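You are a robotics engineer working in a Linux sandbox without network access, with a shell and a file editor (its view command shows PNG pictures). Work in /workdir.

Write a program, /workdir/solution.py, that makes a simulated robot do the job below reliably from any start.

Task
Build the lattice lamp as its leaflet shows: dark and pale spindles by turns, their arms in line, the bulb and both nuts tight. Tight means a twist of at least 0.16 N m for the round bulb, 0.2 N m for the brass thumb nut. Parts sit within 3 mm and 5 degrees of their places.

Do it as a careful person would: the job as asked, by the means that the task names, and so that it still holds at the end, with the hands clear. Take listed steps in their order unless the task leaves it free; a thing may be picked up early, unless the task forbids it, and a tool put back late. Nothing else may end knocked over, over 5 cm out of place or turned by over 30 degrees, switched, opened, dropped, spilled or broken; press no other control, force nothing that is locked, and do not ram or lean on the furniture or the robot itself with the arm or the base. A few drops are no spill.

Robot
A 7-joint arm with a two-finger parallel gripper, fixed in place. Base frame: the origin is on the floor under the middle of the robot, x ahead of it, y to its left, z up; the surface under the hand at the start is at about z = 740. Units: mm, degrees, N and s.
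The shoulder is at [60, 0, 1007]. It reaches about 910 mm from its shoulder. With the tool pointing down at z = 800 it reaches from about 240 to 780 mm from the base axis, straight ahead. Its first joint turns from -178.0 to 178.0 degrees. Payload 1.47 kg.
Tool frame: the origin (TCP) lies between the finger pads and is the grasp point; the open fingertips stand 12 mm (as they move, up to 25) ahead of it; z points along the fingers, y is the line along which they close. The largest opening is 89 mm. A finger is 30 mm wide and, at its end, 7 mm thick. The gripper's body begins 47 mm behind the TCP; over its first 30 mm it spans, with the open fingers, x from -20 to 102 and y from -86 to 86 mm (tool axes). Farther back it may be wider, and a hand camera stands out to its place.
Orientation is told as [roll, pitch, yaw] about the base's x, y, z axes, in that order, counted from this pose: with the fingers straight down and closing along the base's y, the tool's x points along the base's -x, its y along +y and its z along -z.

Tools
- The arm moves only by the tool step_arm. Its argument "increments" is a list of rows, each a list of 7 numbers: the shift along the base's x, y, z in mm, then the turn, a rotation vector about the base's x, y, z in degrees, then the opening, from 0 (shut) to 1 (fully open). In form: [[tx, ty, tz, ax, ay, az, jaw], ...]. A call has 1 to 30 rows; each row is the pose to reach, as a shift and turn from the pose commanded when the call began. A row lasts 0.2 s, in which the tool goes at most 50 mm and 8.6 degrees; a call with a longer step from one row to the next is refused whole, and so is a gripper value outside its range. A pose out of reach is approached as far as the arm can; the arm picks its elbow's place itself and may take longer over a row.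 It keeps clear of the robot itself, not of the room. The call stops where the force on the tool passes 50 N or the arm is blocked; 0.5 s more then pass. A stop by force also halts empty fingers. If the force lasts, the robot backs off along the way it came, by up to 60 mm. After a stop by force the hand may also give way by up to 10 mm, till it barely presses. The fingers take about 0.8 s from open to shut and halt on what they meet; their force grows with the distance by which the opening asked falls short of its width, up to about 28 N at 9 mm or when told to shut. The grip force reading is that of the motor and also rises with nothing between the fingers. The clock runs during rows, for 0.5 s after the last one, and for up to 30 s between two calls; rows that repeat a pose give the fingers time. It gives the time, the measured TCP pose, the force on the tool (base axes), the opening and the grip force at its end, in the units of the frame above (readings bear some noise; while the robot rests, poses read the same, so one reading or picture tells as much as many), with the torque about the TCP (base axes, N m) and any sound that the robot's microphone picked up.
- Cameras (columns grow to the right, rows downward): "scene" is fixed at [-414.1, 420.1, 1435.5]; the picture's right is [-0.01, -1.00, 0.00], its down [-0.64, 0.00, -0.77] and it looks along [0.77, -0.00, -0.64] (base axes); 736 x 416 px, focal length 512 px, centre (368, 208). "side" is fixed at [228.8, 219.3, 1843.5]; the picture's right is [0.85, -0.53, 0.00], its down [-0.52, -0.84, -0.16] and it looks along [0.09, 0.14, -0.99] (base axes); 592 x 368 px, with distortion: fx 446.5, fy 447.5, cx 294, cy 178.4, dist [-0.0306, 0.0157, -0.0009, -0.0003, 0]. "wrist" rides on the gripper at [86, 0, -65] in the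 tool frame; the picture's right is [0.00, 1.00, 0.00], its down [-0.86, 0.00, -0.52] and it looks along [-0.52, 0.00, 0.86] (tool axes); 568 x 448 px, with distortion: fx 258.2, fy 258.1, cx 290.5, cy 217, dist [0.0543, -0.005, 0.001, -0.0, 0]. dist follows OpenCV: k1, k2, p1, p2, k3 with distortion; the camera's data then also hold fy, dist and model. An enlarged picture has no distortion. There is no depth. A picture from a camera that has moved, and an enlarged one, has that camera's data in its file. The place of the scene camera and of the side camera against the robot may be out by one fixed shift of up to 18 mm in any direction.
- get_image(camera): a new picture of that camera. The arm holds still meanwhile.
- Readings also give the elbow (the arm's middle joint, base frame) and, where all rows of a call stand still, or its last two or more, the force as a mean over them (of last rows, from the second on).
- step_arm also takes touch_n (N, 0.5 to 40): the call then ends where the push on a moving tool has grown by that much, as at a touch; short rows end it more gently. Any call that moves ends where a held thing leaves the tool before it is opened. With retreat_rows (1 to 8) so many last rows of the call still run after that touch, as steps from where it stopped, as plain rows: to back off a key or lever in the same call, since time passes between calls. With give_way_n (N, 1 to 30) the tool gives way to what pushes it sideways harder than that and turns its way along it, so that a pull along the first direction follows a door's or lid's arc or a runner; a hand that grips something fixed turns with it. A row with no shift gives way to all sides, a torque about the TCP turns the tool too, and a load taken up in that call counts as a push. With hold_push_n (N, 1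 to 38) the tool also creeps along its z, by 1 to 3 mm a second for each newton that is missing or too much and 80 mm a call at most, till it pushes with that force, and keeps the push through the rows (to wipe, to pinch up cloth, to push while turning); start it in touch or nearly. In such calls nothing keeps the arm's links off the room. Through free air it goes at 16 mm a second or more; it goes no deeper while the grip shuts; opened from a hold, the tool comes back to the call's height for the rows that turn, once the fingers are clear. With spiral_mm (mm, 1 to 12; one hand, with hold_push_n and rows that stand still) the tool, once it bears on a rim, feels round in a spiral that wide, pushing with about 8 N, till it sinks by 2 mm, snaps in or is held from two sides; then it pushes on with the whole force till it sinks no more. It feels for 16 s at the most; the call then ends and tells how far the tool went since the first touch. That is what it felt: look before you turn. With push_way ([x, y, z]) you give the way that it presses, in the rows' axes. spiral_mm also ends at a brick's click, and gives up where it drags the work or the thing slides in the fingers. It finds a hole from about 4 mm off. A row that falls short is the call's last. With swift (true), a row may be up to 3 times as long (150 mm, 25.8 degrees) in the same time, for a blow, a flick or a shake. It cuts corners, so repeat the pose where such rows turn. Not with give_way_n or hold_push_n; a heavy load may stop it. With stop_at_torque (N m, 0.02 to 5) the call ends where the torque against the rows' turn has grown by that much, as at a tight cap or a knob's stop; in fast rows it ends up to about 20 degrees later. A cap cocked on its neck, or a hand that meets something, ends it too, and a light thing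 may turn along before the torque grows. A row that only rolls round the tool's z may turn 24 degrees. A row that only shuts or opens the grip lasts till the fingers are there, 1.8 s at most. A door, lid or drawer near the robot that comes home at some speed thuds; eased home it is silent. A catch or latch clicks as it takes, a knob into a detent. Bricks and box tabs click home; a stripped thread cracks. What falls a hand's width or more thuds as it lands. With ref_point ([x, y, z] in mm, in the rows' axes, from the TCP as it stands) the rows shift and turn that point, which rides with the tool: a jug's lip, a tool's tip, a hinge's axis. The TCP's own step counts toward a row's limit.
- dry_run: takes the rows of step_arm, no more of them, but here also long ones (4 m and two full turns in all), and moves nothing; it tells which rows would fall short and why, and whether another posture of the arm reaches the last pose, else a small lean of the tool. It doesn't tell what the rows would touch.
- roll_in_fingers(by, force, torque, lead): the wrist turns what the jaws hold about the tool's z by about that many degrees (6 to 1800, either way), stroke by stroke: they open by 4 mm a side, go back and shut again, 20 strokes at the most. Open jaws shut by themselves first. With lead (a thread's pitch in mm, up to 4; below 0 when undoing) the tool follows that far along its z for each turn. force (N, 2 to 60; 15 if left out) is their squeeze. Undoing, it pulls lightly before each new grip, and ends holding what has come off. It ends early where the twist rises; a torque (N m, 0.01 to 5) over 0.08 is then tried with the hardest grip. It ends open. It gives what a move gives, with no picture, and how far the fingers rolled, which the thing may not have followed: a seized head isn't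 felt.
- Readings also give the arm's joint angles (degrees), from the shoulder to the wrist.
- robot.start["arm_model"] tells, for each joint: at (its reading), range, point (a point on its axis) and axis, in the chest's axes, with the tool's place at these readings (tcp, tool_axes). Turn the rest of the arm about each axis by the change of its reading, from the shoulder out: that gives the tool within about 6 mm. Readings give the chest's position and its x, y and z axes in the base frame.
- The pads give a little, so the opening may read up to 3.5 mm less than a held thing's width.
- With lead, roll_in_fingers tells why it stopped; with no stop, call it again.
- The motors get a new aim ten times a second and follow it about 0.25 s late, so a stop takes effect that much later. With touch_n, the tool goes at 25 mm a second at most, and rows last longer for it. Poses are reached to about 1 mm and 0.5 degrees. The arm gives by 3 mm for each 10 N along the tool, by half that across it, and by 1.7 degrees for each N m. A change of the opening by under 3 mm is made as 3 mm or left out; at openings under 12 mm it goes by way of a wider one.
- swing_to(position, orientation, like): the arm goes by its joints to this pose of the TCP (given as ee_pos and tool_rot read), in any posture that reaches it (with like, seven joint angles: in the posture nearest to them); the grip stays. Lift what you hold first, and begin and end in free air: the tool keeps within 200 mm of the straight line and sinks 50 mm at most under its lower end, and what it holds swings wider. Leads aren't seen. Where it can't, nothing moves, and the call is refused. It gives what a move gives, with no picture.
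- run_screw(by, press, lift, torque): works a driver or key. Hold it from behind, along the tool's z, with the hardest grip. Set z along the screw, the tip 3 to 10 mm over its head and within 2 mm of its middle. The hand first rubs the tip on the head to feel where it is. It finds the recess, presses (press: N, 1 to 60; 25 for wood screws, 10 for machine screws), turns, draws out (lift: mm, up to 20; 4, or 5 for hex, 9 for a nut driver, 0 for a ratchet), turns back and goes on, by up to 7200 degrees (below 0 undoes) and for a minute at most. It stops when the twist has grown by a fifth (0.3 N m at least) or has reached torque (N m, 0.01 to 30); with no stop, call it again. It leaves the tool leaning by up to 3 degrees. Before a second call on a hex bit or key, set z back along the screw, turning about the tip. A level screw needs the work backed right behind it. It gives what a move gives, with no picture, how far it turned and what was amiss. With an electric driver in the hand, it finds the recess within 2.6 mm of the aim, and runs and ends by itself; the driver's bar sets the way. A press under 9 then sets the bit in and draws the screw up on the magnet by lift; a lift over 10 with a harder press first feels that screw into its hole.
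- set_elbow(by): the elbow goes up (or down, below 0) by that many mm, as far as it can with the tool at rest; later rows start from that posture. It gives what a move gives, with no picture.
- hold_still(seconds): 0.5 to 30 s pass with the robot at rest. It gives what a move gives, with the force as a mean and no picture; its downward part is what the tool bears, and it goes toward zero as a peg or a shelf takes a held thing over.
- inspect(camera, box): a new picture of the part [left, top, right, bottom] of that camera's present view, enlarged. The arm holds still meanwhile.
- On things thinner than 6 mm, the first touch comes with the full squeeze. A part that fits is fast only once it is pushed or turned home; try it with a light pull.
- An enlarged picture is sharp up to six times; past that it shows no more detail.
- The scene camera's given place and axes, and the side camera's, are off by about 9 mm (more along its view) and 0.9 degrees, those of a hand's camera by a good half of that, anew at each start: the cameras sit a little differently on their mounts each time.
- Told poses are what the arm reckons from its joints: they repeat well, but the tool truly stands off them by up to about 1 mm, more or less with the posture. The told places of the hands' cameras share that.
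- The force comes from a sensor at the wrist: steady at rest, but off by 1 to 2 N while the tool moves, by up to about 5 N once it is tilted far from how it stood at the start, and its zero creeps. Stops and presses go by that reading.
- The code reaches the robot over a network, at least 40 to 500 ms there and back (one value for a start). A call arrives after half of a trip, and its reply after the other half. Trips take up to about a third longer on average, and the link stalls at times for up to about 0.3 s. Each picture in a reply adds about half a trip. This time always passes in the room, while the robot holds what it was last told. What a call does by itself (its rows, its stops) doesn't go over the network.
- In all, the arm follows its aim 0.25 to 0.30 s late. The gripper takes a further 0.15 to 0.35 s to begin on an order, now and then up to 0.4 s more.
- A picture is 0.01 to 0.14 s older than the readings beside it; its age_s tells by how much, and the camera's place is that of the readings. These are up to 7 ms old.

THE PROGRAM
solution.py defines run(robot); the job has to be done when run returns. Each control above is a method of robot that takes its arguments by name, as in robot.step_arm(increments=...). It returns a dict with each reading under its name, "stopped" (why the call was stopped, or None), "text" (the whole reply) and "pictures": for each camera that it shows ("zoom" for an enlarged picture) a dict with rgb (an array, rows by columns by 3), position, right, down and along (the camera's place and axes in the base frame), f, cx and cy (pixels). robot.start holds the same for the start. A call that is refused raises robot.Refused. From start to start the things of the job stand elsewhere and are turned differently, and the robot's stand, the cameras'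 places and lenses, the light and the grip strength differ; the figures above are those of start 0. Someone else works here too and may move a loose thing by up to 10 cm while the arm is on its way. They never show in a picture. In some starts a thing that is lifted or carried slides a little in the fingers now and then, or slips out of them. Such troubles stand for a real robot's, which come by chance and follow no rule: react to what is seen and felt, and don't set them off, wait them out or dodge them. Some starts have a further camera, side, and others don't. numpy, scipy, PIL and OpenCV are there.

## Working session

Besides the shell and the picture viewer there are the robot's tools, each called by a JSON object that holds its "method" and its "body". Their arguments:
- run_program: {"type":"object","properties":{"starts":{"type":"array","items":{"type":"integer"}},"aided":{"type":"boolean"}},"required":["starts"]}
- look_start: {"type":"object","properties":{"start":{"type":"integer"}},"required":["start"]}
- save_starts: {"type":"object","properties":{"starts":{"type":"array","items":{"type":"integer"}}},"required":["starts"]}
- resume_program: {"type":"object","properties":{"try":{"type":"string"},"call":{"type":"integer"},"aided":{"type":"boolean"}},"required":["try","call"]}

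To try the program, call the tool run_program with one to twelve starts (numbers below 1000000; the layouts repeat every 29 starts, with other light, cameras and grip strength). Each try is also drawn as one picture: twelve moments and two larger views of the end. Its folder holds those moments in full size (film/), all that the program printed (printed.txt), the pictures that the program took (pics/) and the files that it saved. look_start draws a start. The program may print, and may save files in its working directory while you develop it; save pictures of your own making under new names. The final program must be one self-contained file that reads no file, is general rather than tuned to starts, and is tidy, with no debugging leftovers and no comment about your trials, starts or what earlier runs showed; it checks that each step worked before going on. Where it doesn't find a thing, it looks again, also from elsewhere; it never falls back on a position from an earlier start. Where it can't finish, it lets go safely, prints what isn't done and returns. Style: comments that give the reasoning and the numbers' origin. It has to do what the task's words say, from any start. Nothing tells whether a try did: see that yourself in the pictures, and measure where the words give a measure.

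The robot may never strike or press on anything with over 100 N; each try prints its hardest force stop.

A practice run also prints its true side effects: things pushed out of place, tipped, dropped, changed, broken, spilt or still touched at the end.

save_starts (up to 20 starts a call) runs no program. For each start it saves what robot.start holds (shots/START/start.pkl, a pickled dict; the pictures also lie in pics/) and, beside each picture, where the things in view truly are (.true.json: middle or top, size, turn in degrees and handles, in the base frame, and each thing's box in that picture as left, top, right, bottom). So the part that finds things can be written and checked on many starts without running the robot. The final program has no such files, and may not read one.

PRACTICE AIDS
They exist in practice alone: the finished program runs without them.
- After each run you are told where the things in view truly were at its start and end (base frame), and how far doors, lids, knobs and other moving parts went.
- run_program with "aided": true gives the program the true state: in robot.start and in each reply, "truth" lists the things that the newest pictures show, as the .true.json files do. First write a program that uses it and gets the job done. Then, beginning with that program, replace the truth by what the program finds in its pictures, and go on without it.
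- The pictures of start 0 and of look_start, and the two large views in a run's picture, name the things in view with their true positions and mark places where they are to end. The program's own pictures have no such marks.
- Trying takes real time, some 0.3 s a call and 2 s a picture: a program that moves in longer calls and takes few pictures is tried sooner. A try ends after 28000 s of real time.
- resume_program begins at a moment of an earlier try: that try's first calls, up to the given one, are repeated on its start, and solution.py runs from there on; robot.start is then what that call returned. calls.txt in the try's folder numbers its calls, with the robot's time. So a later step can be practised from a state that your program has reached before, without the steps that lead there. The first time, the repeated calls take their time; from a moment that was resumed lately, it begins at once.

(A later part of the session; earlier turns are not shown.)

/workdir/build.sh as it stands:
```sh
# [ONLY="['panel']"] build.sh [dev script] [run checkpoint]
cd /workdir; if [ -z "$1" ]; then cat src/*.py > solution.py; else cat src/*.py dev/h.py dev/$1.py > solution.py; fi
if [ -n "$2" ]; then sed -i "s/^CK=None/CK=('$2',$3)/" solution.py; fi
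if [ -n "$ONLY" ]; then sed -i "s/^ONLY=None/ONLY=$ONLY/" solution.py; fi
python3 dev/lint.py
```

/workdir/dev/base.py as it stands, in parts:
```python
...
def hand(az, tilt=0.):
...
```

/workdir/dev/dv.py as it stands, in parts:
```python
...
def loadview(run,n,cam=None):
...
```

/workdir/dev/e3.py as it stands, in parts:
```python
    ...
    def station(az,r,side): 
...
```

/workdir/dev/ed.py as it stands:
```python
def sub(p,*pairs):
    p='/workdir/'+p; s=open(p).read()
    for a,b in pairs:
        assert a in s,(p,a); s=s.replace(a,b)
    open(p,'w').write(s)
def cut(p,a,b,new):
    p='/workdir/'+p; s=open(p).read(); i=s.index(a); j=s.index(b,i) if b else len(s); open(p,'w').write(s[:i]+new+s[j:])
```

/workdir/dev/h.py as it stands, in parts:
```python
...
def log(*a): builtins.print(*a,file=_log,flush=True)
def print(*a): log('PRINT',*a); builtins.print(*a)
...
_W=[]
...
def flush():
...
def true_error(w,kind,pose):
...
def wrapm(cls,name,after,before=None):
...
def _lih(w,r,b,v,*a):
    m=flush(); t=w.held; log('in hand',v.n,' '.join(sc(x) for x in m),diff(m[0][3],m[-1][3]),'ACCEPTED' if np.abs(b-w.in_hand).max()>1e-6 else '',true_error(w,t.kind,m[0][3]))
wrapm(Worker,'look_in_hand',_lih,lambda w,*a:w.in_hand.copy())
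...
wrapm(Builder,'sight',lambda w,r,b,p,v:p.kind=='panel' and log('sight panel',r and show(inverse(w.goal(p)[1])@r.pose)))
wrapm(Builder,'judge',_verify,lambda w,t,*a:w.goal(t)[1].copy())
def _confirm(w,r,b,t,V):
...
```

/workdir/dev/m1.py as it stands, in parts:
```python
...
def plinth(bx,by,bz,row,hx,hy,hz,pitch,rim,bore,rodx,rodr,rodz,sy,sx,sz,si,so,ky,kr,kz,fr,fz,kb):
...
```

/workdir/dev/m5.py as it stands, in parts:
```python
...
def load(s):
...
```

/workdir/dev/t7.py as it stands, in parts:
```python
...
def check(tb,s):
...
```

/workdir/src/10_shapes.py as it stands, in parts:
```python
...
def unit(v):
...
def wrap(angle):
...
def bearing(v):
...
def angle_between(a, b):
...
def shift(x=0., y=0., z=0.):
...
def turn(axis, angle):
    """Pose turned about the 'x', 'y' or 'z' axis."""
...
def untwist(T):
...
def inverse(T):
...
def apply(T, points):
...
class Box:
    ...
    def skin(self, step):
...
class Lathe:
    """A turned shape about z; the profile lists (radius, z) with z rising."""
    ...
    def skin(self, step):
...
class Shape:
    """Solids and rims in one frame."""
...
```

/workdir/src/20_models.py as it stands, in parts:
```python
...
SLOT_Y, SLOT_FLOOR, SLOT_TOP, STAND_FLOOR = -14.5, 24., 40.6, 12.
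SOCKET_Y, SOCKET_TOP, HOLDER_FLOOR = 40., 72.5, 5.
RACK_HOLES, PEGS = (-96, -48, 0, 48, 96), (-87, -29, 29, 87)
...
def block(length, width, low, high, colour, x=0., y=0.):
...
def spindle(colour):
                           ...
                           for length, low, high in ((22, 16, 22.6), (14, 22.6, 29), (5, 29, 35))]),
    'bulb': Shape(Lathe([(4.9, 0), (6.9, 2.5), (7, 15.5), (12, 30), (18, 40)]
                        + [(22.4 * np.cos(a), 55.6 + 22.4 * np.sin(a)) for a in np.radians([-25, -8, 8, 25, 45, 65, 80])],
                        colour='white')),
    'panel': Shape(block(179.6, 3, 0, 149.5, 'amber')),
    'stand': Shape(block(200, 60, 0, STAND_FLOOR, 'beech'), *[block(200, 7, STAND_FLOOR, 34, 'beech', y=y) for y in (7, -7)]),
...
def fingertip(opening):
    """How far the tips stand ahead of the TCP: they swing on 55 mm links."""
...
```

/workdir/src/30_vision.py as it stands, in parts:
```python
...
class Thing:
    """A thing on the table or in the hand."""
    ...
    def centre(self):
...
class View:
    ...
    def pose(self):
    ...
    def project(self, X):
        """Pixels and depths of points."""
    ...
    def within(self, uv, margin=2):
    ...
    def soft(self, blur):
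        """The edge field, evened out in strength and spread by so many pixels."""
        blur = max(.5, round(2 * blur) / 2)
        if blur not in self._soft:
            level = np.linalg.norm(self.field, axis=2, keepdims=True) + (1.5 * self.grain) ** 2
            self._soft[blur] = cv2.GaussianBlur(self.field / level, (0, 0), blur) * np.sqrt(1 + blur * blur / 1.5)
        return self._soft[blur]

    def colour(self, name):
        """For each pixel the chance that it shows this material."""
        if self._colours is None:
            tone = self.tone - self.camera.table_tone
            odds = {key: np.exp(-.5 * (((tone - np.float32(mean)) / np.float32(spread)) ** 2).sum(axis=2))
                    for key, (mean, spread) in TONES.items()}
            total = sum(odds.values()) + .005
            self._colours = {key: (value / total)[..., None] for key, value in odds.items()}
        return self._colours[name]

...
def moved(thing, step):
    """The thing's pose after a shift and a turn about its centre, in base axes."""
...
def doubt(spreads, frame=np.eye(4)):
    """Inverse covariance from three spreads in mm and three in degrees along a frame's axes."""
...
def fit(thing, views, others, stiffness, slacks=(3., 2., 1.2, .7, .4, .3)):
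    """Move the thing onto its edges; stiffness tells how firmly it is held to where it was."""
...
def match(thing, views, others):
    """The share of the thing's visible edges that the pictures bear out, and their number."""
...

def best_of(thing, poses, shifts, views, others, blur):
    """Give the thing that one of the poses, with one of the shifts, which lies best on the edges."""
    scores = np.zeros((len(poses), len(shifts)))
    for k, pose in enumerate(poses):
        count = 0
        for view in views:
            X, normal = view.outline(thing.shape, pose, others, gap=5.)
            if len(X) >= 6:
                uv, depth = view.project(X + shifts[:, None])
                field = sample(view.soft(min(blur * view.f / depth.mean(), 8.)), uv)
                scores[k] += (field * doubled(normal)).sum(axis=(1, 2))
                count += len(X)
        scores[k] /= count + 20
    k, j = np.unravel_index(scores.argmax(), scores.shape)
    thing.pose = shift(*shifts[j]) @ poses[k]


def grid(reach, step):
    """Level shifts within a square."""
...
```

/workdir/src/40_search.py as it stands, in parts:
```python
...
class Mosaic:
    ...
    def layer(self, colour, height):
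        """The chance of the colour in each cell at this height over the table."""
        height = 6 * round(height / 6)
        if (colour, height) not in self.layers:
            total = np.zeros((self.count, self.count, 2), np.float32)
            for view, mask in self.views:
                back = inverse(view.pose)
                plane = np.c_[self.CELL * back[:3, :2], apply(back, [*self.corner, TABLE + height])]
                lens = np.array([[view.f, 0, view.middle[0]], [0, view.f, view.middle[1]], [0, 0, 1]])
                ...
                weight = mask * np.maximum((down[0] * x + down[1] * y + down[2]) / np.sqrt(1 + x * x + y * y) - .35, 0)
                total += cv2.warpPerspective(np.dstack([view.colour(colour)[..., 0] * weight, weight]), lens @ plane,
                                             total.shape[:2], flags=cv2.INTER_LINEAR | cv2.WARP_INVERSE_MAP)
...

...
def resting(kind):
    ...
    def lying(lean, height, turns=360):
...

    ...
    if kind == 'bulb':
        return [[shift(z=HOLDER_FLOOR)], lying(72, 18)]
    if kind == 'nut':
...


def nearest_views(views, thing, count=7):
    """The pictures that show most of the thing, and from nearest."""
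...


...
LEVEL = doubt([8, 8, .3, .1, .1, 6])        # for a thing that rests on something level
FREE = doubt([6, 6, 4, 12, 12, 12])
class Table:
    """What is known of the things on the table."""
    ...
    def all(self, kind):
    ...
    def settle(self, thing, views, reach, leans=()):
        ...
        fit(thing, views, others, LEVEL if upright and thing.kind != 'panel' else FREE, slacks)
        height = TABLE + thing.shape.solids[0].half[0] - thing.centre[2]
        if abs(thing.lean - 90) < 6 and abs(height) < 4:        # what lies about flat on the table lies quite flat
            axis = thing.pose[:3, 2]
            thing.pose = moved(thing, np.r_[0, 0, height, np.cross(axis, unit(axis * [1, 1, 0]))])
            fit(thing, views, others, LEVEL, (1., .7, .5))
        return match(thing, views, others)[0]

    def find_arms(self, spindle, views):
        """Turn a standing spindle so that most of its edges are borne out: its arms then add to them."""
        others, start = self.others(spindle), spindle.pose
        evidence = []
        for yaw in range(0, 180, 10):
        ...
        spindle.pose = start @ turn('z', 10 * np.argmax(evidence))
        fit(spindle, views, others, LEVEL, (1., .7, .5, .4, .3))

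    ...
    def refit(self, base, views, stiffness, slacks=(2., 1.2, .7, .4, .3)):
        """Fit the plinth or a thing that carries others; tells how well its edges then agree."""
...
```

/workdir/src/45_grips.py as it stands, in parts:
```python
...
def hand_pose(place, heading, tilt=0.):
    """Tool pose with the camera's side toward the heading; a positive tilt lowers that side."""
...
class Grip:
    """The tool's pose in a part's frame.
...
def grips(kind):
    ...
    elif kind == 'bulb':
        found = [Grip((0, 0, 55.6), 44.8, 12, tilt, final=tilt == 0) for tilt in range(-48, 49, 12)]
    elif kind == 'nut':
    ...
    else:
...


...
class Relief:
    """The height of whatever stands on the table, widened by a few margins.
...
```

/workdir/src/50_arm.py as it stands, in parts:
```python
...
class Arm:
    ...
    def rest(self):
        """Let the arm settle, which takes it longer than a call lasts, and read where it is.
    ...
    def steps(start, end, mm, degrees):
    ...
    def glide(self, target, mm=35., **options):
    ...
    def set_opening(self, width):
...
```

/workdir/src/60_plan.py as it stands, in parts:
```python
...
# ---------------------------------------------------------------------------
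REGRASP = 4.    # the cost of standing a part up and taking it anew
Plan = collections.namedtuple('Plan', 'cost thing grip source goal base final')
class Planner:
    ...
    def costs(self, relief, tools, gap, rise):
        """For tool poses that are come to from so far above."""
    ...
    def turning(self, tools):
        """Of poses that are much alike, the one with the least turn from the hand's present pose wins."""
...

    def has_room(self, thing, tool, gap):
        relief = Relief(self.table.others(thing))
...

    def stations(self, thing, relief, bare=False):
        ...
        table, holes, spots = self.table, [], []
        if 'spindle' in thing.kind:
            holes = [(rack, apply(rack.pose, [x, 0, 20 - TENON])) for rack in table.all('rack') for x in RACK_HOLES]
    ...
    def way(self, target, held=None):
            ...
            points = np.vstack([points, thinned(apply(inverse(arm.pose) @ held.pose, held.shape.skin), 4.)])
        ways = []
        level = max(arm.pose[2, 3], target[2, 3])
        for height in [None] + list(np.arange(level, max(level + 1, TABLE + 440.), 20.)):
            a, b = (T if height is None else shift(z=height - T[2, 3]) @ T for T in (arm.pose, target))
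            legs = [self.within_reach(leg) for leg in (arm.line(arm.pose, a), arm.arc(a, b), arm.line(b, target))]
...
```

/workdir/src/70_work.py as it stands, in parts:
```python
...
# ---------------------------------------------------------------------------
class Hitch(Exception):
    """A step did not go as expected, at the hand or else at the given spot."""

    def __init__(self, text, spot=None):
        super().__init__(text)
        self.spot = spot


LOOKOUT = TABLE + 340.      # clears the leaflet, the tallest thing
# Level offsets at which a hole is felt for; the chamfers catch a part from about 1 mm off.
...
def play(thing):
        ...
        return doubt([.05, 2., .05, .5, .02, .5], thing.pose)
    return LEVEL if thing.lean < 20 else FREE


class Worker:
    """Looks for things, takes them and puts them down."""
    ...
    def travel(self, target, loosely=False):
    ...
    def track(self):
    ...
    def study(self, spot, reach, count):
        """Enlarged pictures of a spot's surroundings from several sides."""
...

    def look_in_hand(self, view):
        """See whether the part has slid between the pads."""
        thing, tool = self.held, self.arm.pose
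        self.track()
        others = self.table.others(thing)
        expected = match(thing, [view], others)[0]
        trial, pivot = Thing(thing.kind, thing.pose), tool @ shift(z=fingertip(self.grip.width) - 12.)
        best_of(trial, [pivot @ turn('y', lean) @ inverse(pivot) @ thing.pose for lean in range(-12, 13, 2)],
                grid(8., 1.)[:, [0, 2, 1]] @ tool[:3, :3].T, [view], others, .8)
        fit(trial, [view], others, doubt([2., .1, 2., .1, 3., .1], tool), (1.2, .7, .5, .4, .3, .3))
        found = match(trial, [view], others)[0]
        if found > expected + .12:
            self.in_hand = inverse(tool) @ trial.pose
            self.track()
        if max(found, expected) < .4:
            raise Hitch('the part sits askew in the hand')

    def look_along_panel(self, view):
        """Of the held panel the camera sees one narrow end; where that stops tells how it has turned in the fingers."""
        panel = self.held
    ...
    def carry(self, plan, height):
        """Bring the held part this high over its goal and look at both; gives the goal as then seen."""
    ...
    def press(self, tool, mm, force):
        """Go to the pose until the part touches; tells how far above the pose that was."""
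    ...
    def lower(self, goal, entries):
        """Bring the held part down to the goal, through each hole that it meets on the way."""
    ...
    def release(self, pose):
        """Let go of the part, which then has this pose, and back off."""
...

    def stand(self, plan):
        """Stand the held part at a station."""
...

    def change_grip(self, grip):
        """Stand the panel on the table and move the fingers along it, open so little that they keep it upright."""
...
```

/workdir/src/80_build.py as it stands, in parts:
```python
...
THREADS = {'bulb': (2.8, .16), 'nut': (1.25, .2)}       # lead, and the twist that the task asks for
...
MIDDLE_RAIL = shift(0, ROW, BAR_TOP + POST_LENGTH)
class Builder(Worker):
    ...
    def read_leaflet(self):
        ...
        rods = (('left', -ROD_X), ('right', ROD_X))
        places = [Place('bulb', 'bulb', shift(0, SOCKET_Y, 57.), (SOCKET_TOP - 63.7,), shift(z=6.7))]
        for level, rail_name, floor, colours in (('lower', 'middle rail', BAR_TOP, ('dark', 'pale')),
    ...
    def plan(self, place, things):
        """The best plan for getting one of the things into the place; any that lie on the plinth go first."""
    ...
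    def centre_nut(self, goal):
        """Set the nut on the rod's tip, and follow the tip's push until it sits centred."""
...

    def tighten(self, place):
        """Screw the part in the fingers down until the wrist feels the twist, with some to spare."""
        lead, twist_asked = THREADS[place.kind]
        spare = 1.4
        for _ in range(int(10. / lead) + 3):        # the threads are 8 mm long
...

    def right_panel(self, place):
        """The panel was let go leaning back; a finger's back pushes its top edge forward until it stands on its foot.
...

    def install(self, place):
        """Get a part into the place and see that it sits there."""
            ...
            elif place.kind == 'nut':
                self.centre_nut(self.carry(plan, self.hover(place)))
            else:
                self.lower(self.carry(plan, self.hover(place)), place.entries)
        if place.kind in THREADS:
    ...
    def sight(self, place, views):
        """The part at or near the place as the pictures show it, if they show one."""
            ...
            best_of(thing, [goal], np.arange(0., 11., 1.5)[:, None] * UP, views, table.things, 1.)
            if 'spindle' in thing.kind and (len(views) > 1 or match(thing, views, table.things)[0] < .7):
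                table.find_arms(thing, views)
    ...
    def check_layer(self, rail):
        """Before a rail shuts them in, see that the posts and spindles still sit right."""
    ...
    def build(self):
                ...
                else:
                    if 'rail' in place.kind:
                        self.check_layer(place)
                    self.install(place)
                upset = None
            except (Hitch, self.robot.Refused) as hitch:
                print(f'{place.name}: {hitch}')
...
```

```bash
cd /workdir && python3 - <<'E'
import sys,glob,pickle,re,numpy as np
run='022_start2'
for n in sorted(int(re.findall(r'\d+',f.split('/')[-1])[0]) for f in glob.glob(f'/workdir/runs/{run}/v/*.pkl')):
    if n<640: continue
    d=pickle.load(open(f'/workdir/runs/{run}/v/{n}.pkl','rb')); T=d['truth'] or []
    print(n,[(q['centre'][0],q['yaw']) for q in T if 'spindle' in q['name'] and q['centre'][2]>870], [(q['centre'],q['yaw']) for q in T if 'plinth' in q['name'] or 'rail' in q['name']])
E
awk '/CHECKPOINT 647/{p=1} /CHECKPOINT 675/{p=0} p' runs/022_start2/log.txt | tail -16 | cut -c1-165
```

```text
642 [(532.0, -179.0), (460.0, 1.0), (496.0, 1.0), (568.0, -180.0), (424.0, -179.0)] [([496.0, -54.0, 845.0], 1.0), ([496.0, -97.0, 854.0], 1.0)]
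647 [(532.0, -179.0), (460.0, 1.0), (496.0, 1.0), (568.0, -180.0), (424.0, -179.0)] [([496.0, -54.0, 845.0], 1.0), ([496.0, -97.0, 854.0], 1.0)]
652 [(532.0, -179.0), (460.0, 1.0), (496.0, 1.0), (568.0, -180.0), (424.0, -179.0)] [([496.0, -54.0, 845.0], 1.0), ([496.0, -97.0, 854.0], 1.0)]
656 [(532.0, -179.0), (460.0, 1.0), (496.0, 1.0), (568.0, -180.0), (424.0, -179.0)] [([496.0, -54.0, 845.0], 1.0), ([496.0, -97.0, 854.0], 1.0)]
664 [(532.0, -179.0), (460.0, 1.0), (496.0, 1.0), (568.0, -180.0), (424.0, -179.0)] [([496.0, -54.0, 845.0], 1.0), ([496.0, -97.0, 854.0], 1.0)]
675 [(532.0, -179.0), (460.0, 1.0), (496.0, 1.0), (568.0, -180.0), (424.0, -179.0)] [([496.0, -54.0, 845.0], 1.0), ([496.0, -97.0, 854.0], 1.0)]
680 [(532.0, -179.0), (460.0, 1.0), (496.0, 1.0), (568.0, -180.0), (424.0, -179.0)] [([496.0, -54.0, 845.0], 1.0), ([496.0, -97.0, 854.0], 1.0)]
684 [(532.0, -179.0), (460.0, 1.0), (496.0, 1.0), (568.0, -180.0), (424.0, -179.0)] [([496.0, -54.0, 845.0], 1.0), ([496.0, -97.0, 854.0], 1.0)]
692 [(532.0, -179.0), (460.0, 1.0), (496.0, 1.0), (568.0, -180.0), (424.0, -179.0)] [([496.0, -54.0, 845.0], 1.0), ([496.0, -97.0, 854.0], 1.0)]
707 [(532.0, -179.0), (460.0, 1.0), (496.0, 1.0), (568.0, -180.0), (424.0, -179.0)] [([495.0, -54.0, 845.0], 1.0), ([496.0, -97.0, 854.0], 1.0)]
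712 [(532.0, -179.0), (460.0, 1.0), (496.0, 1.0), (568.0, -180.0), (424.0, -179.0)] [([495.0, -54.0, 845.0], 1.0), ([496.0, -97.0, 854.0], 1.0)]
716 [(532.0, -179.0), (460.0, 1.0), (496.0, 1.0), (568.0, -180.0), (424.0, -179.0)] [([495.0, -54.0, 845.0], 1.0), ([496.0, -97.0, 854.0], 1.0)]
726 [(532.0, -179.0), (460.0, 1.0), (496.0, 1.0), (568.0, -180.0), (424.0, -179.0)] [([495.0, -54.0, 845.0], 1.0), ([496.0, -97.0, 854.0], 1.0)]
744 [(532.0, -179.0), (460.0, 1.0), (496.0, 1.0), (568.0, -179.0), (424.0, 176.0)] [([495.0, -54.0, 845.0], 1.0), ([496.0, -97.0, 854.0], 1.0)]
749 [(532.0, -179.0), (460.0, 1.0), (496.0, 1.0), (568.0, -179.0), (424.0, 176.0)] [([495.0, -54.0, 845.0], 1.0), ([496.0, -97.0, 854.0], 1.0)]
752 [(532.0, -179.0), (460.0, 1.0), (496.0, 1.0), (568.0, -179.0), (424.0, 176.0)] [([495.0, -54.0, 845.0], 1.0), ([496.0, -97.0, 854.0], 1.0)]
756 [(532.0, -179.0), (460.0, 1.0), (496.0, 1.0), (568.0, -179.0), (424.0, 176.0)] [([495.0, -54.0, 845.0], 1.0), ([496.0, -97.0, 854.0], 1.0)]
760 [(532.0, -179.0), (460.0, 1.0), (496.0, 1.0), (568.0, -179.0), (424.0, 176.0)] [([495.0, -54.0, 845.0], 1.0), ([496.0, -97.0, 854.0], 1.0)]
764 [(532.0, -179.0), (460.0, 1.0), (496.0, 1.0), (568.0, -179.0), (424.0, 176.0)] [([495.0, -54.0, 845.0], 1.0), ([496.0, -97.0, 854.0], 1.0)]
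773 [(532.0, -179.0), (460.0, 1.0), (496.0, 1.0), (568.0, -179.0), (424.0, 176.0)] [([495.0, -54.0, 845.0], 1.0), ([496.0, -97.0, 854.0], 1.0)]
805 [(532.0, -179.0), (460.0, 1.0), (496.0, 1.0), (568.0, -179.0), (424.0, 176.0)] [([495.0, -54.0, 845.0], 1.0), ([496.0, -97.0, 854.0], 1.0)]
808 [(532.0, -179.0), (460.0, 1.0), (496.0, 1.0), (568.0, -179.0), (424.0, 176.0)] [([495.0, -54.0, 845.0], 1.0), ([496.0, -97.0, 854.0], 1.0)]
812 [(532.0, -179.0), (460.0, 1.0), (496.0, 1.0), (568.0, -179.0), (424.0, 176.0)] [([495.0, -54.0, 845.0], 1.0), ([496.0, -97.0, 854.0], 1.0)]
take 656 0.80/865 [0.1, 0.3, -0.4, 0.1, 0.0, -0.0]  w 28.1
  #661 5x[-0.6,-0.4,174.2,0.1,0,0.1,0] -> [299.4,-22.2,994.5] F[0.1,0.7,-0.5] T[-0.1,0,-0.01] w28.1  
  #662 12x[201.9,-73.8,0,-0,-0.1,84.1,0] -> [502.9,-95.7,995.2] F[0.8,-0.1,-0.4] T[0.01,0.07,-0.03] w28.1 j[-7,8,-4,101,-2,86,-11] 
in hand 664 0.73/335 0.73/339 [-0.2, -0.0, -0.0, 0.0, 0.1, 0.0]  
refit plinth 0.76/121 [-0.7, -0.5, -0.0, -0.0, 0.0, 0.0]
  #665 1x[-0.7,-0.6,-0.2,-0.1,0,0.1,0] -> [501.7,-96.4,994.5] F[0.3,0.1,-0.6] T[-0.02,0.01,-0.02] w28.1  
  #666 2x[0,0,-9.6,0,0,0,0]{'touch_n': 6.0} -> [501.4,-96.1,984.7] F[0.5,0.2,-0.2] T[-0.02,0.03,-0.01] w28.1  
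  #667 6x[0,0,-8.5,0,0,0,0]{'touch_n': 14.0} -> [501.6,-96.1,976.3] F[0.6,0,-0.3] T[-0.02,0.04,0] w28.1  
  #668 2x[0,0,-6.5,0,0,0,0]{'touch_n': 6.0} -> [501.5,-96.3,969.9] F[0.9,0.1,-0.3] T[-0.02,0.05,0] w28.1  
  #669 6x[0,0,-8.5,0,0,0,0]{'touch_n': 14.0} -> [501.9,-96.3,961.5] F[0.4,0,-0.4] T[-0.01,0,-0.01] w28.1  
  #670 5x[0,0,-6.5,0,0,0,0]{'touch_n': 9.0} -> [502,-96.3,956.8] F[-0.8,0.2,4.4] T[-0.01,0.08,-0.01] w28.1  
lowered [0.2, 0.2, -0.4] calls 6
  #671 1x[0,0,0,0,0,0,0.4] -> [501.9,-96.3,956.8] F[0.3,0.1,0.5] T[-0.01,0.01,-0.02] w37.7  
  #672 4x[0,0,15,0,0,0,0.4] -> [501.7,-96.2,970.1] F[0.5,0.1,0.5] T[-0.01,0.03,-0.02] w37.7  
  #673 3x[0,0,35,0,0,0,0.4] -> [501.8,-96.5,1005.5] F[0.3,0,0.5] T[0,0,-0.02] w37.7  
judge 675 top rail True 0.80/459 [-0.3, 0.1, -0.3, 0.0, 0.5, -0.2] 
```

```bash
cd /workdir && python3 - <<'E'
import sys; sys.path.insert(0,'dev')
from ed import *
cut('src/20_models.py',"    'bulb': Shape(","    'panel': Shape(","""    'bulb': Shape(Lathe([(2.8, 0), (5.3, 2), (6.1, 4), (6.8, 4), (6.8, 19), (8.25, 19), (13.6, 33), (21.1, 45.2),
                         (22.8, BULB_WAIST), (18.9, 68.4), (8.3, 76.8)], colour='white')),
""")
sub('src/20_models.py',("SOCKET_Y, SOCKET_TOP, HOLDER_FLOOR = 40., 72.5, 5.","SOCKET_Y, SOCKET_TOP, HOLDER_FLOOR, BULB_WAIST = 40., 72.5, 5.4, 56.6"))
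sub('src/45_grips.py',("Grip((0, 0, 55.6), 44.8,","Grip((0, 0, BULB_WAIST), 44.8,"))
sub('src/40_search.py',("lying(72, 18)]","lying(70, 18)]"))
sub('src/80_build.py',("shift(0, SOCKET_Y, 57.), (SOCKET_TOP - 63.7,), shift(z=6.7))","shift(0, SOCKET_Y, 56.4), (SOCKET_TOP - 64.4,), shift(z=8.))"))
E
cat > dev/t16.py <<'E'
# arms: share of the edges that differ between the true yaw and others
import sys,re; sys.path.insert(0,'/workdir/dev')
from dv import *
rows=[]
for s in (1,2,10,14):
    run=f'022_start{s}'; seen=set()
    L=open(f'/workdir/runs/{run}/log.txt').read().split('\n')
    for l in L:
        m=re.match(r'(look|judge) (\d+) .*spindle',l)
        if not m or m[2] in seen: continue
        seen.add(m[2]); v=loadview(run,int(m[2]))
        for q in v.d['truth'] or []:
            if 'spindle' not in q['name'] or q['tilt']>3: continue
            t=Thing('dark spindle',shift(*q['centre'])@turn('z',q['yaw'])@shift(z=-40))
            if not v.within(v.project(t.centre)[0],40): continue
            O=[o for o in v.things if np.linalg.norm(o.centre-t.centre)>15]
            fit(t,[v],O,doubt([1,1,.5,.1,.1,1]),(1.2,.7,.5)); p=t.pose; r=[]
            for y in range(0,180,10): t.pose=p@turn('z',y); r.append(match(t,[v],O))
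            if r[0][1]>120 and r[0][0]>.45: rows.append((m[1],s,m[2],np.array(r)))
pickle.dump(rows,open('/workdir/dev/arms.pkl','wb'))
for b in (.25,.35,.4,.45,.5,.55,.6):
    for kind in ('look','judge'):
        R=[r for r in rows if r[0]==kind]; k=np.array([((r[3][:,0]-b)*r[3][:,1]).argmax() for r in R])
        print(b,kind,len(R),'wrong',((k>1)&(k<17)).sum(),end='   ')
    print()
E
time python3 dev/t16.py
```

```text
0.25 look 55 wrong 0   0.25 judge 131 wrong 21   
0.35 look 55 wrong 0   0.35 judge 131 wrong 6   
0.4 look 55 wrong 0   0.4 judge 131 wrong 0   
0.45 look 55 wrong 0   0.45 judge 131 wrong 0   
0.5 look 55 wrong 0   0.5 judge 131 wrong 0   
0.55 look 55 wrong 0   0.55 judge 131 wrong 0   
0.6 look 55 wrong 0   0.6 judge 131 wrong 0   
real	1m2.807s
user	1m0.476s
sys	0m0.462s
```

```bash
cd /workdir && python3 - <<'E'
import sys; sys.path.insert(0,'dev')
from ed import *
sub('src/30_vision.py',
("        scores[k] /= count + 20\n","        scores[k] /= np.sqrt(count + 20)        # in units of what chance would give\n"),
("def best_of(",'''def evidence(thing, views, others):
    """Unlike the share, this gains nothing from a pose that hides edges; chance bears out up to 0.4 of them."""
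    share, count = match(thing, views, others)
    return (share - .42) * count


def best_of('''),
("""            self._soft[blur] = cv2.GaussianBlur(self.field / level, (0, 0), blur) * np.sqrt(1 + blur * blur / 1.5)
        return self._soft[blur]""","""            self._soft = dict(list(self._soft.items())[-2:])        # each takes 2 MB
            self._soft[blur] = cv2.GaussianBlur(self.field / level, (0, 0), blur) * float(np.sqrt(1 + blur * blur / 1.5))
        return self._soft[blur]"""),
("{key: (value / total)[..., None] for key, value in odds.items()}\n        return self._colours[name]",
 "{key: (255 * value / total).astype(np.uint8) for key, value in odds.items()}\n        return self._colours[name] / np.float32(255)"))
sub('src/40_search.py',("view.colour(colour)[..., 0] * weight","view.colour(colour) * weight"))
cut('src/40_search.py',"        others, start = self.others(spindle), spindle.pose\n","        fit(spindle, views, others, LEVEL, (1., .7, .5, .4, .3))",
"""        others = self.others(spindle)
        trials = [Thing(spindle.kind, spindle.pose @ turn('z', yaw)) for yaw in range(0, 180, 10)]
        spindle.pose = max(trials, key=lambda trial: evidence(trial, views, others)).pose
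""")
cut('src/70_work.py',"    def look_in_hand(","    def look_along_panel(",'''    def look_in_hand(self, view):
        """See whether the part has slid between the pads; the round bulb may also have rolled sideways."""
        thing, tool = self.held, self.arm.pose
        self.track()
        others, ball = self.table.others(thing), thing.kind == 'bulb'
        pivot, waist = tool @ shift(*apply(self.in_hand, self.grip.point)), shift(*self.grip.point)
        trial = Thing(thing.kind, thing.pose)
        best_of(trial, [pivot @ turn('y', lean) @ inverse(pivot) @ thing.pose @ waist @ turn('x', roll) @ inverse(waist)
                        for lean in range(-12, 13, 2) for roll in (range(-9, 10, 3) if ball else [0])],
                grid(9., 1.)[:, [0, 2, 1]] @ tool[:3, :3].T, [view], others, .8)
        spreads = [2., 1., 2., 3., 3., 3.] if ball else [2., .1, 2., .1, 3., .1]
        fit(trial, [view], others, doubt(spreads, tool), (1.2, .7, .5, .4, .3, .3))
        if evidence(trial, [view], others) > evidence(thing, [view], others) + .12 * match(thing, [view], others)[1]:
            self.in_hand = inverse(tool) @ trial.pose
            self.track()
        if match(thing, [view], others)[0] < .4:
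            raise Hitch('the part sits askew in the hand')

''')
E
cat > dev/t17.py <<'E'
# in-hand looks against the truth
import sys,re; sys.path.insert(0,'/workdir/dev')
from dv import *
import types
def terr(v,kind,pose):
    c=apply(pose,SHAPES[kind].centre); T=[q for q in (v.d['truth'] or []) if q['name'].replace('bored ','')==kind]
    if not T: return None
    q=min(T,key=lambda q:np.linalg.norm(q['centre']-c)); lean=angle_between(pose[:3,2],UP)
    return np.r_[q['centre']-c,min(q['tilt'],180-q['tilt'])-min(lean,180-lean)]
for run in sys.argv[1:]:
    for l in open(f'/workdir/runs/{run}/log.txt'):
        m=re.match(r'in hand (\d+)',l)
        if not m: continue
        v=loadview(run,int(m[1])); w=Worker.__new__(Worker); w.held=v.held; w.in_hand=v.d['in_hand']; w.grip=grips(v.held.kind)[v.d['grip']]
        if v.held.kind=='bulb' and run<'023': w.in_hand=w.in_hand@shift(z=-1)
        w.arm=types.SimpleNamespace(pose=v.tool); w.table=Table(v.camera); w.table.things=v.things; w.track(); p=w.held.pose.copy(); e0=terr(v,v.held.kind,p); b=w.in_hand; t0=time.time()
        try: w.look_in_hand(v); h=''
        except Hitch: h='HITCH'
        acc=b is not w.in_hand; e1=terr(v,v.held.kind,w.held.pose)
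        if acc or h or 'ACCEPTED' in l or v.held.kind=='bulb' or (e1 is not None and np.abs(e1).max()>1.6):
            d=untwist(inverse(v.tool)@w.held.pose@inverse(p)@v.tool)
            print(run[9:],m[1],v.held.kind,'was'*('ACCEPTED' in l),'ACC'*acc,h,np.round(match(w.held,[v],w.table.others(w.held))[0],2),'moved',(inverse(v.tool)[:3,:3]@(w.held.centre-apply(p,w.held.shape.centre))).round(1),np.degrees(d[3:]).round(1),'err',e0 if e0 is None else e0.round(1),e1 if e1 is None else e1.round(1),f'{time.time()-t0:.1f}s')
E
(bash dev/run7.sh > /tmp/r7.txt 2>&1 &) ; python3 dev/t17.py 022_start19 022_start1 022_start2 022_start10 022_start14; cat dev/run7.sh
```

```text
19 86 bulb  ACC  0.76 moved [-1.   0.  -0.3] [-0.   6.6 -0. ] err None None 0.8s
19 111 bulb was ACC  0.76 moved [-2.1  1.2 -1.7] [-3.3 -5.1 -0.1] err None None 1.0s
19 164 bulb was ACC  0.74 moved [ 3.8  1.1 -1.2] [-3.3 13.2 -0.4] err None None 0.9s
1 85 bulb  ACC  0.72 moved [-1.2 -0.1 -0.2] [ 0.2  2.2 -0.1] err None None 0.8s
1 110 bulb  ACC  0.78 moved [-1.1 -0.1 -0.4] [ 0.2 -0.3 -0. ] err None None 0.9s
2 90 bulb  ACC  0.86 moved [-1.3 -0.1  0.7] [-0.1  2.6  0. ] err None None 1.0s
10 87 bulb was   0.79 moved [0. 0. 0.] [-0. -0. -0.] err None None 0.8s
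10 111 bulb  ACC  0.83 moved [-0.5  0.1 -1.1] [-0.3 -0.2  0. ] err None None 1.0s
10 442 pale spindle was ACC  0.79 moved [-0.8 -0.   6.5] [ 0.  -0.2 -0. ] err [-0.2 -0.7 -7.8 -0.1] [-0.4 -0.9 -1.3 -0.1] 0.3s
10 594 dark spindle was ACC  0.89 moved [-3.3 -0.1  1.5] [-0.1 -0.4 -0.2] err [ 0.2 -0.8 -5.2  0.9] [-0.2 -0.4 -1.6  0.4] 0.3s
10 620 dark spindle was ACC  0.81 moved [-0.3  0.   5.1] [-0.  -0.1  0. ] err [-1.1 -0.7 -6.1 -0.1] [-0.8 -0.5 -1.1 -0.2] 0.4s
14 88 bulb  ACC  0.77 moved [-1.  -0.  -0.3] [ 0.1 -0.2 -0. ] err None None 1.0s
14 436 pale spindle was ACC  0.79 moved [-0.   0.   1.5] [ 0.  -0.2  0. ] err [-0.4  0.1 -1.7 -0.2] [-0.5  0.3 -0.2 -0.3] 0.4s
14 520 pale spindle  ACC  0.86 moved [ 0.1 -0.1 -0.2] [-0.   0.9 -0. ] err [ 0.7 -0.5 -0.2  0.8] [ 0.7 -0.5 -0.5  0.2] 0.3s
14 616 dark spindle was ACC  0.87 moved [0.1 0.  3.1] [-0.  -0.2  0. ] err [-0.1 -0.1 -2.8 -0.2] [ 0.  -0.3  0.2 -0.3] 0.4s
(OMP_NUM_THREADS=1 python3 dev/t7.py "$1" > /tmp/a.txt 2>&1 & OMP_NUM_THREADS=1 python3 dev/t7.py "$2" > /tmp/b.txt 2>&1; wait); cat /tmp/a.txt /tmp/b.txt
```

```bash
cd /workdir && python3 - <<'E'
import sys; sys.path.insert(0,'dev')
from ed import *
# lying things
sub('src/40_search.py',
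("""        height = TABLE + thing.shape.solids[0].half[0] - thing.centre[2]
        if abs(thing.lean - 90) < 6 and abs(height) < 4:        # what lies about flat on the table lies quite flat
            axis = thing.pose[:3, 2]
            thing.pose = moved(thing, np.r_[0, 0, height, np.cross(axis, unit(axis * [1, 1, 0]))])
            fit(thing, views, others, LEVEL, (1., .7, .5))
""","""        if laid_flat(thing) is not None:
            thing.pose = laid_flat(thing)
            fit(thing, views, others, LEVEL, (1.5, 1., .7, .5))
"""),
("def nearest_views(",'''def laid_flat(thing):
    """For a thing that lies about flat on the table, the pose in which it lies quite flat."""
    lean, height, leeway = (70.4, 17.9, 12.) if thing.kind == 'bulb' else (90., thing.shape.solids[0].half[0], 6.)
    rise = TABLE + height - thing.centre[2]
    if abs(thing.lean - lean) < leeway and abs(rise) < leeway * 2 / 3:
        return moved(thing, np.r_[0, 0, rise, unit(np.cross(UP, thing.pose[:3, 2])) * np.radians(lean - thing.lean)])
    return None


def nearest_views('''))
sub('src/70_work.py',("    return LEVEL if thing.lean < 20 else FREE\n","    return LEVEL if thing.lean < 20 or laid_flat(thing) is not None else FREE\n"))
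# travel height
sub('src/60_plan.py',("""        ways = []
        level = max(arm.pose[2, 3], target[2, 3])
        for height in [None] + list(np.arange(level, max(level + 1, TABLE + 440.), 20.)):
""","""        # A longer way passes over any small part that may have been moved into it.
        far = np.linalg.norm((target - arm.pose)[:2, 3]) > 60.
        floor = far * (TABLE + 100. - min((points @ T[2, :3]).min() for T in (arm.pose, target)))
        ways, level = [], max(arm.pose[2, 3], target[2, 3], floor)
        direct = [None] if min(arm.pose[2, 3], target[2, 3]) > floor else []
        for height in direct + list(np.arange(level, max(level + 1, TABLE + 440.), 20.)):
"""),
("    def has_room(",'''    def easiest(self, tools, gap):
        """The index of the best one among these poses of the empty hand."""
        cost = self.costs(Relief(self.table.things), np.array(tools), gap, 0.) + self.turning(np.array(tools))
        if not np.isfinite(cost.min()):
            raise Hitch('the hand has no room')
        return cost.argmin()

    def has_room('''),
("REGRASP = 4. ",'''class Hitch(Exception):
    """A step did not go as expected, at the hand or else at the given spot."""

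    def __init__(self, text, spot=None):
        super().__init__(text)
        self.spot = spot


REGRASP = 4. '''))
cut('src/70_work.py','class Hitch(','LOOKOUT =','')
# deliver
cut('src/70_work.py',"    def stand(self, plan):","    def change_grip(",'''    def deliver(self, plan, height, put):
        """Carry the part over its goal and put it in; after a miss it is looked at anew, as it may have slid."""
        goal = self.carry(plan, height)
        hover = self.arm.pose[2, 3]
        try:
            put(goal)
        except Hitch:
            if not self.held:
                raise
            self.check(self.arm.glide(shift(z=hover - self.arm.pose[2, 3]) @ self.arm.pose, 5.))
            goal = self.carry(plan._replace(goal=goal), height)
            put(goal)
        return goal

    def stand(self, plan):
        """Stand the held part at a station."""
        entries = [TABLE + plan.base.shape.skin[:, 2].max() - plan.goal[2, 3]] if plan.base else []
        self.release(self.deliver(plan, sum(entries) + 20., lambda goal: self.lower(goal, entries)))

''')
sub('src/80_build.py',
("self.centre_nut(self.carry(plan, self.hover(place)))","self.deliver(plan, self.hover(place), self.centre_nut)"),
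("self.lower(self.carry(plan, self.hover(place)), place.entries)","self.deliver(plan, self.hover(place), lambda goal: self.lower(goal, place.entries))"),
("""        lead, twist_asked = THREADS[place.kind]
""","""        if self.held and self.arm.steps(self.in_hand, inverse(self.grip.tool), 2.5, 1.5) > 1:
            self.start_thread()
        lead, twist_asked = THREADS[place.kind]
"""),
("    def tighten(",'''    def start_thread(self):
        """The fingers roll about the tool's axis, so a part that has slid is turned till its thread holds, and taken anew."""
        arm, axis = self.arm, shift(*self.held.pose[:3, 3])
        self.check(arm.glide(axis @ turn('z', -45.) @ inverse(axis) @ arm.aim, 12.))
        arm.set_opening(self.grip.gap)
        self.in_hand = inverse(self.grip.tool)
        self.check(arm.glide(axis @ turn('z', bearing(self.held.pose[:3, 0])) @ self.grip.tool, 6.))

    def tighten('''),
("""            if 'spindle' in thing.kind and (len(views) > 1 or match(thing, views, table.things)[0] < .7):""","""            if 'spindle' in thing.kind:"""),
("""                    if 'rail' in place.kind:
                        self.check_layer(place)
""","""                    if 'rail' in place.kind:
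                        self.check_layer(place)
                    elif place.kind == 'panel' and hitches[place.name] < 3:
                        self.line_up_arms()
"""))
cut('src/80_build.py',"    def right_panel(","    def install(",'''    def walk_upright(self, panel):
        """One fingertip bears on the panel's top edge and takes it along; the other passes in front of the lattice."""
        arm, opening = self.arm, 64.
        upright = shift(*panel.pose[:3, 3]) @ turn('z', bearing(self.table.plinth.pose[:3, 0]))
        step = np.cross(UP, np.cross(panel.pose[:3, 2], UP)) * 2 * panel.shape.centre[2]
        tools = [shift(*step) @ upright @ hand_pose((x, 2.5 - 5. - opening / 2, 2 * panel.shape.centre[2] + fingertip(opening)), heading)
                 for x in (70., -70.) for heading in (0., 180.)]
        tool = tools[self.planner.easiest([shift(z=65.) @ tool for tool in tools], opening)]
        arm.set_opening(opening)
        self.travel(shift(z=65.) @ tool)
        self.check(arm.glide(shift(z=9.) @ tool, 5., touch_n=4.))
        self.press(shift(z=-4.) @ tool, .6, 3.)
        self.check(arm.glide(shift(*-step) @ arm.aim, 1.))
        arm.rest()
        self.check(arm.glide(shift(z=6.) @ arm.aim, 1.5))

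    def right_panel(self, place):
        """The slot lets the panel lean so far that its middle is 4.7 mm off; stood upright, it stays so."""
        for attempt in range(4):
            views = self.study(apply(self.goal(place)[1], SHAPES['panel'].centre), 130., 3)
            panel = self.sight(place, views)
            if not panel or panel.lean < 1.5 or attempt == 3:
                return views
            self.walk_upright(panel)

    def push_flat(self, spindle):
        """Square a spindle between the rails by a light push of the shut fingertips on the flat of its block."""
        arm = self.arm
        arm.set_opening(0.)
        # The tips' corner starts 11 mm before the flat, which is clear of the rail above it.
        options = [(side[:3, 1], side @ hand_pose((0, 8.75 + 11., 40.), 90. * np.sign(tilt), tilt)
                    @ shift(16. * np.sign(tilt), 0, 2. - fingertip(0.)))
                   for side in (spindle.pose, spindle.pose @ turn('z', 180.)) for tilt in (30., 40., 50., -40., -50.)]
        outward, tool = options[self.planner.easiest([shift(*5. * outward) @ tool for outward, tool in options], 2.)]
        self.travel(shift(*5. * outward) @ tool)
        self.check(arm.glide(shift(*-6. * outward) @ tool, 3., touch_n=3.))
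        self.press(shift(*-16. * outward) @ tool, .5, 3.)
        self.check(arm.glide(shift(*5. * outward) @ tool, 3.))

    def line_up_arms(self):
        """A spindle between the rails may turn by some degrees while the nuts are tightened."""
        table = self.table
        for _ in range(3):
            views, askew = self.study(apply(table.plinth.pose, MIDDLE_RAIL[:3, 3] + 10. * UP), 110., 4), []
            table.refit(table.plinth, views, LEVEL)
            for spindle in table.all('dark spindle') + table.all('pale spindle'):
                seen, others = Thing(spindle.kind, spindle.pose), table.others(spindle)
                best_of(seen, [seen.pose @ turn('z', yaw) for yaw in range(-24, 25, 4)], np.zeros((1, 3)), views, others, 1.)
                fit(seen, views, others, doubt([1., 1., .5, .5, .5, 5.]), (1.2, .7, .5, .4, .3))
                askew += [spindle] * bool(angle_between(seen.pose[:3, 0], spindle.pose[:3, 0]) > 2.8)
            if not askew:
                return
            for spindle in askew:
                self.push_flat(spindle)

''')
E
bash build.sh; cat /tmp/r7.txt | tail; sed -n 1,30p dev/t7.py
```

```text
  File "<string>", line 0
    
SyntaxError: invalid syntax
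Traceback (most recent call last):
  File "/workdir/dev/t7.py", line 17, in <module>
    for s in eval(sys.argv[1]):
             ~~~~^^^^^^^^^^^^^
  File "<string>", line 0
SyntaxError: invalid syntax
exec(open('/workdir/dev/dv.py').read())
def check(tb,s):
    out=[]
    for q in truth(s)[1:]:
        k=q['name'].replace('bored ',''); c=[t for t in tb.all(k)]
        if not c: out.append(f'MISSING {k}'); continue
        t=min(c,key=lambda t:np.linalg.norm(t.centre-q['centre'])); e=np.linalg.norm(t.centre-q['centre'])
        dy=abs((bearing(t.pose[:3,0])-q['yaw']+90)%180-90) if k!='post' else 0
        lean=min(t.lean,180-t.lean); ql=min(q['tilt'],180-q['tilt'])
        if e>2.5 or dy>6 or abs(lean-ql)>4: out.append(f"{k[-7:]}:{e:.1f}"+(f"/y{dy:.0f}" if dy>4 else '')+(f"/l{lean:.0f}v{ql}" if abs(lean-ql)>3 else '')+(f" {q['centre']}" if e>5 else ''))
    return ' '.join(out)
_tr=Table.trials
def trials(s,*a):
    for sc,e,t in _tr(s,*a): t.sc=sc; yield sc,e,t
Table.trials=trials
if __name__=='__main__':
  for s in eval(sys.argv[1]):
    L=pickle.load(open(f'runs/007_start{s}/log.pkl','rb')); cam=Camera(); V=[oldview(p,cam) for p in L[:20]]
    t0=time.time(); tb=Table(cam); sc=tb.find_plinth(V,np.array([400,200])); tb.things=[tb.plinth]; tb.calibrate(V,[oldview(p,cam) for p in L[22:24]]); t1=time.time()
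    tb.recognise(V,tb.plinth.centre,720.)
    print(s,'plinth %.2f'%sc,'t %.0f %.0f'%(t1-t0,time.time()-t1),{k:tb.missing(k) for k in KIT if tb.missing(k)},check(tb,s),[h.round().tolist() for h in tb.hints(KIT)])
    print('    acc',' '.join(f"{t.kind[:4]}{t.sc:.2f}{'L' if t.lean>20 else ''}".replace('0.','.') for t in tb.things[1:] if hasattr(t,'sc') and (t.sc<.2 or t.lean>20)))
    print('    rej',' '.join(f"{t.kind[:4]}{t.sc:.2f}".replace('0.','.') for t in sorted((t for t in tb.rejected if not any(overlap(t,o) for o in tb.things)),key=lambda t:-t.sc)[:5]),flush=True)
    pickle.dump(([(t.kind,t.pose) for t in tb.things],tb.outline,cam.error,cam.table_tone),open(f'dev/world{s}.pkl','wb'))
```

```bash
cd /workdir && python3 - <<'E'
import sys; sys.path.insert(0,'dev')
from ed import *
cut('src/80_build.py',"        arm, opening = self.arm, 64.","        tool = tools[self.planner",'''        arm, opening, height = self.arm, 64., 2 * panel.shape.centre[2]
        step = height * panel.pose[:3, 2] * [1, 1, 0]
        upright = shift(*panel.pose[:3, 3]) @ turn('z', bearing(self.table.plinth.pose[:3, 0]))
        # Between the crest and a nut, with the edge 2.5 mm behind the rear finger's pad.
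        tools = [shift(*step) @ upright @ hand_pose((x, -2.5 - opening / 2, height + fingertip(opening)), heading)
                 for x in (70., -70.) for heading in (0., 180.)]
''')
cut('src/80_build.py',"        # The tips' corner starts","    def line_up_arms",'''        # The hand leans away from the rail; its leading corner lies 16 mm aside and 2 mm behind the tips.
        options = [(side[:3, 1], side @ hand_pose((0, 8.75, 40.), 90. * np.sign(tilt), tilt)
                    @ shift(16. * np.sign(tilt), 0, 2. - fingertip(0.)))
                   for side in (spindle.pose, spindle.pose @ turn('z', 180.)) for tilt in (30., 40., 50., -40., -50.)]
        outward, tool = options[self.planner.easiest([shift(*16. * way) @ pose for way, pose in options], 2.)]
        self.travel(shift(*16. * outward) @ tool)
        self.check(arm.glide(shift(*5. * outward) @ tool, 3., touch_n=3.))
        self.press(shift(*-5. * outward) @ tool, .5, 3.)
        self.check(arm.glide(shift(*16. * outward) @ tool, 3.))

''')
sub('dev/h.py',("wrapm(Builder,'judge',","""def _fit(thing,views,others,st,slacks=(3., 2., 1.2, .7, .4, .3),_old=fit):
    _old(thing,views,others,st,slacks)
    if _W and getattr(_W[0],'lining',None) is not None and 'spindle' in thing.kind: _W[0].lining.append(thing); match(thing,views,others)
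fit=_fit
def _lined(w,r,b):
    flush(); P=w.table.plinth.pose
    for k in range(0,len(w.lining),10): log('arms',' '.join(f"{wrap(2*(bearing(t.pose[:3,0])-bearing(P[:3,0])))/2:.1f}({true_error(w,t.kind,t.pose).split(' ')[-1]})" for t in w.lining[k:k+10]))
    w.lining=None
wrapm(Builder,'line_up_arms',_lined,lambda w:setattr(w,'lining',[]))
wrapm(Builder,'push_flat',lambda w,r,b,t:log('PUSHED FLAT',t.place))
wrapm(Builder,'start_thread',lambda w,r,b:log('STARTED THREAD'))
wrapm(Builder,'walk_upright',lambda w,r,b,t:log('walked upright'))
wrapm(Builder,'judge',"""))
E
bash build.sh x6 022_start2 744; (bash dev/run7.sh "(1,2,4,8,10)" "(13,14,17,18,19)" > /tmp/r7.txt 2>&1 &); sleep 420; cat /tmp/a.txt /tmp/b.txt; ps aux | grep t7 | head -3
```

```text
1 plinth 0.75 t 10 80 {}  []
    acc pane.08 bulb.48L dark.19 dark.19 dark.19 dark.17 dark.17 pale.15 pale.13 pale.12 pale.10 pale.08
    rej pale.06 bulb.06 post.05 post.04 post.04
2 plinth 0.75 t 10 82 {}  []
    acc top .12 pane.06 bulb.45L dark.19 dark.17 pale.15 pale.14 pale.11 pale.10 pale.07
    rej post.05 dark.05 post.05 top .05 dark.05
4 plinth 0.74 t 10 71 {} post:11.4 [258.0, 502.0, 751.0] []
    acc pane.09 dark.18 pale.16 pale.15 pale.12 pale.12 post.10L pale.07
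    rej midd.04 top .04 dark.04 post.03 dark.03
8 plinth 0.73 t 10 71 {}  []
    acc rack.20 pane.08 bulb.51L post.29L dark.20 dark.19 pale.13 pale.13 pale.11 pale.10 pale.10
    rej post.05 post.05 post.04 pale.04 post.04
13 plinth 0.69 t 11 86 {}  []
    acc pane.09 bulb.34L post.19L dark.18 dark.17 dark.16 dark.15 pale.14 pale.14 dark.11 pale.09 pale.08 pale.08
    rej bulb.05 bulb.05 post.05 top .05 post.04
14 plinth 0.73 t 10 82 {}  []
    acc pane.08 post.24L dark.20 dark.19 pale.16 pale.14 pale.11 pale.10 pale.10
    rej post.04 dark.04 post.04 post.04 dark.03
17 plinth 0.76 t 10 70 {}  []
    acc pane.08 post.33L post.25L dark.18 pale.15 pale.13 pale.12 pale.12 pale.10
    rej post.10 post.05 post.04 post.04 post.04
18 plinth 0.67 t 10 67 {}  []
    acc rack.17 rack.17 pane.07 dark.14 dark.12 dark.10 dark.10 pale.09 dark.09 pale.09 pale.08 pale.08 pale.08
    rej post.06 post.05 dark.04 post.04 post.04
agent    32306  0.0  0.0   4320  2668 ?        S    17:46   0:00 grep t7
```

{"method": "resume_program", "body": {"try": "022_start2", "call": 744, "aided": true}}

```text
start 2: the program ran to its end; ended at 2043 s after 150 calls; force stops 0; side effects: none; picture: runs/024_start2/film.png
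truly, at the start (base frame, mm): weighted lamp plinth middle [496.0, -54.0, 845.0], turned 0.0 degrees; dark spindle middle [438.0, 397.0, 780.0], turned -164.0 degrees; dark spindle middle [549.0, 336.0, 791.0], turned -79.0 degrees; dark spindle middle [558.0, 289.0, 791.0], turned -79.0 degrees; dark spindle middle [567.0, 242.0, 791.0], turned -79.0 degrees; dark spindle middle [576.0, 195.0, 791.0], turned -79.0 degrees; pale spindle middle [415.0, -189.0, 780.0], turned -147.0 degrees; pale spindle middle [477.0, -301.0, 791.0], turned -98.0 degrees; pale spindle middle [471.0, -349.0, 791.0], turned -98.0 degrees; pale spindle middle [464.0, -396.0, 791.0], turned -98.0 degrees; pale spindle middle [370.0, -495.0, 780.0], turned 82.0 degrees; bored post middle [275.0, 147.0, 771.0], turned -111.0 degrees; bored post middle [643.0, 97.0, 771.0], turned 136.0 degrees; bored post middle [406.0, 269.0, 771.0], turned 18.0 degrees; bored post middle [670.0, 332.0, 771.0], turned 90.0 degrees; middle rail middle [321.0, 244.0, 750.0], turned -90.0 degrees
truly, at the end (base frame, mm): weighted lamp plinth middle [495.0, -54.0, 845.0], turned 1.0 degrees; dark spindle middle [532.0, -96.0, 895.0], turned -179.0 degrees; dark spindle middle [568.0, -96.0, 813.0], turned 1.0 degrees; dark spindle middle [424.0, -97.0, 813.0], turned -180.0 degrees; dark spindle middle [496.0, -96.0, 813.0], turned -179.0 degrees; dark spindle middle [460.0, -97.0, 895.0], turned 1.0 degrees; pale spindle middle [532.0, -96.0, 813.0], turned 1.0 degrees; pale spindle middle [460.0, -97.0, 813.0], turned -179.0 degrees; pale spindle middle [496.0, -97.0, 895.0], turned 1.0 degrees; pale spindle middle [568.0, -96.0, 895.0], turned -179.0 degrees; pale spindle middle [424.0, -97.0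, 895.0], turned 180.0 degrees; bored post middle [393.0, -98.0, 813.0], turned -110.0 degrees; bored post middle [393.0, -98.0, 895.0], turned 138.0 degrees; bored post middle [599.0, -95.0, 813.0], turned 108.0 degrees; bored post middle [599.0, -95.0, 895.0], turned 91.0 degrees; middle rail middle [496.0, -97.0, 854.0], turned 1.0 degrees
undone []
```

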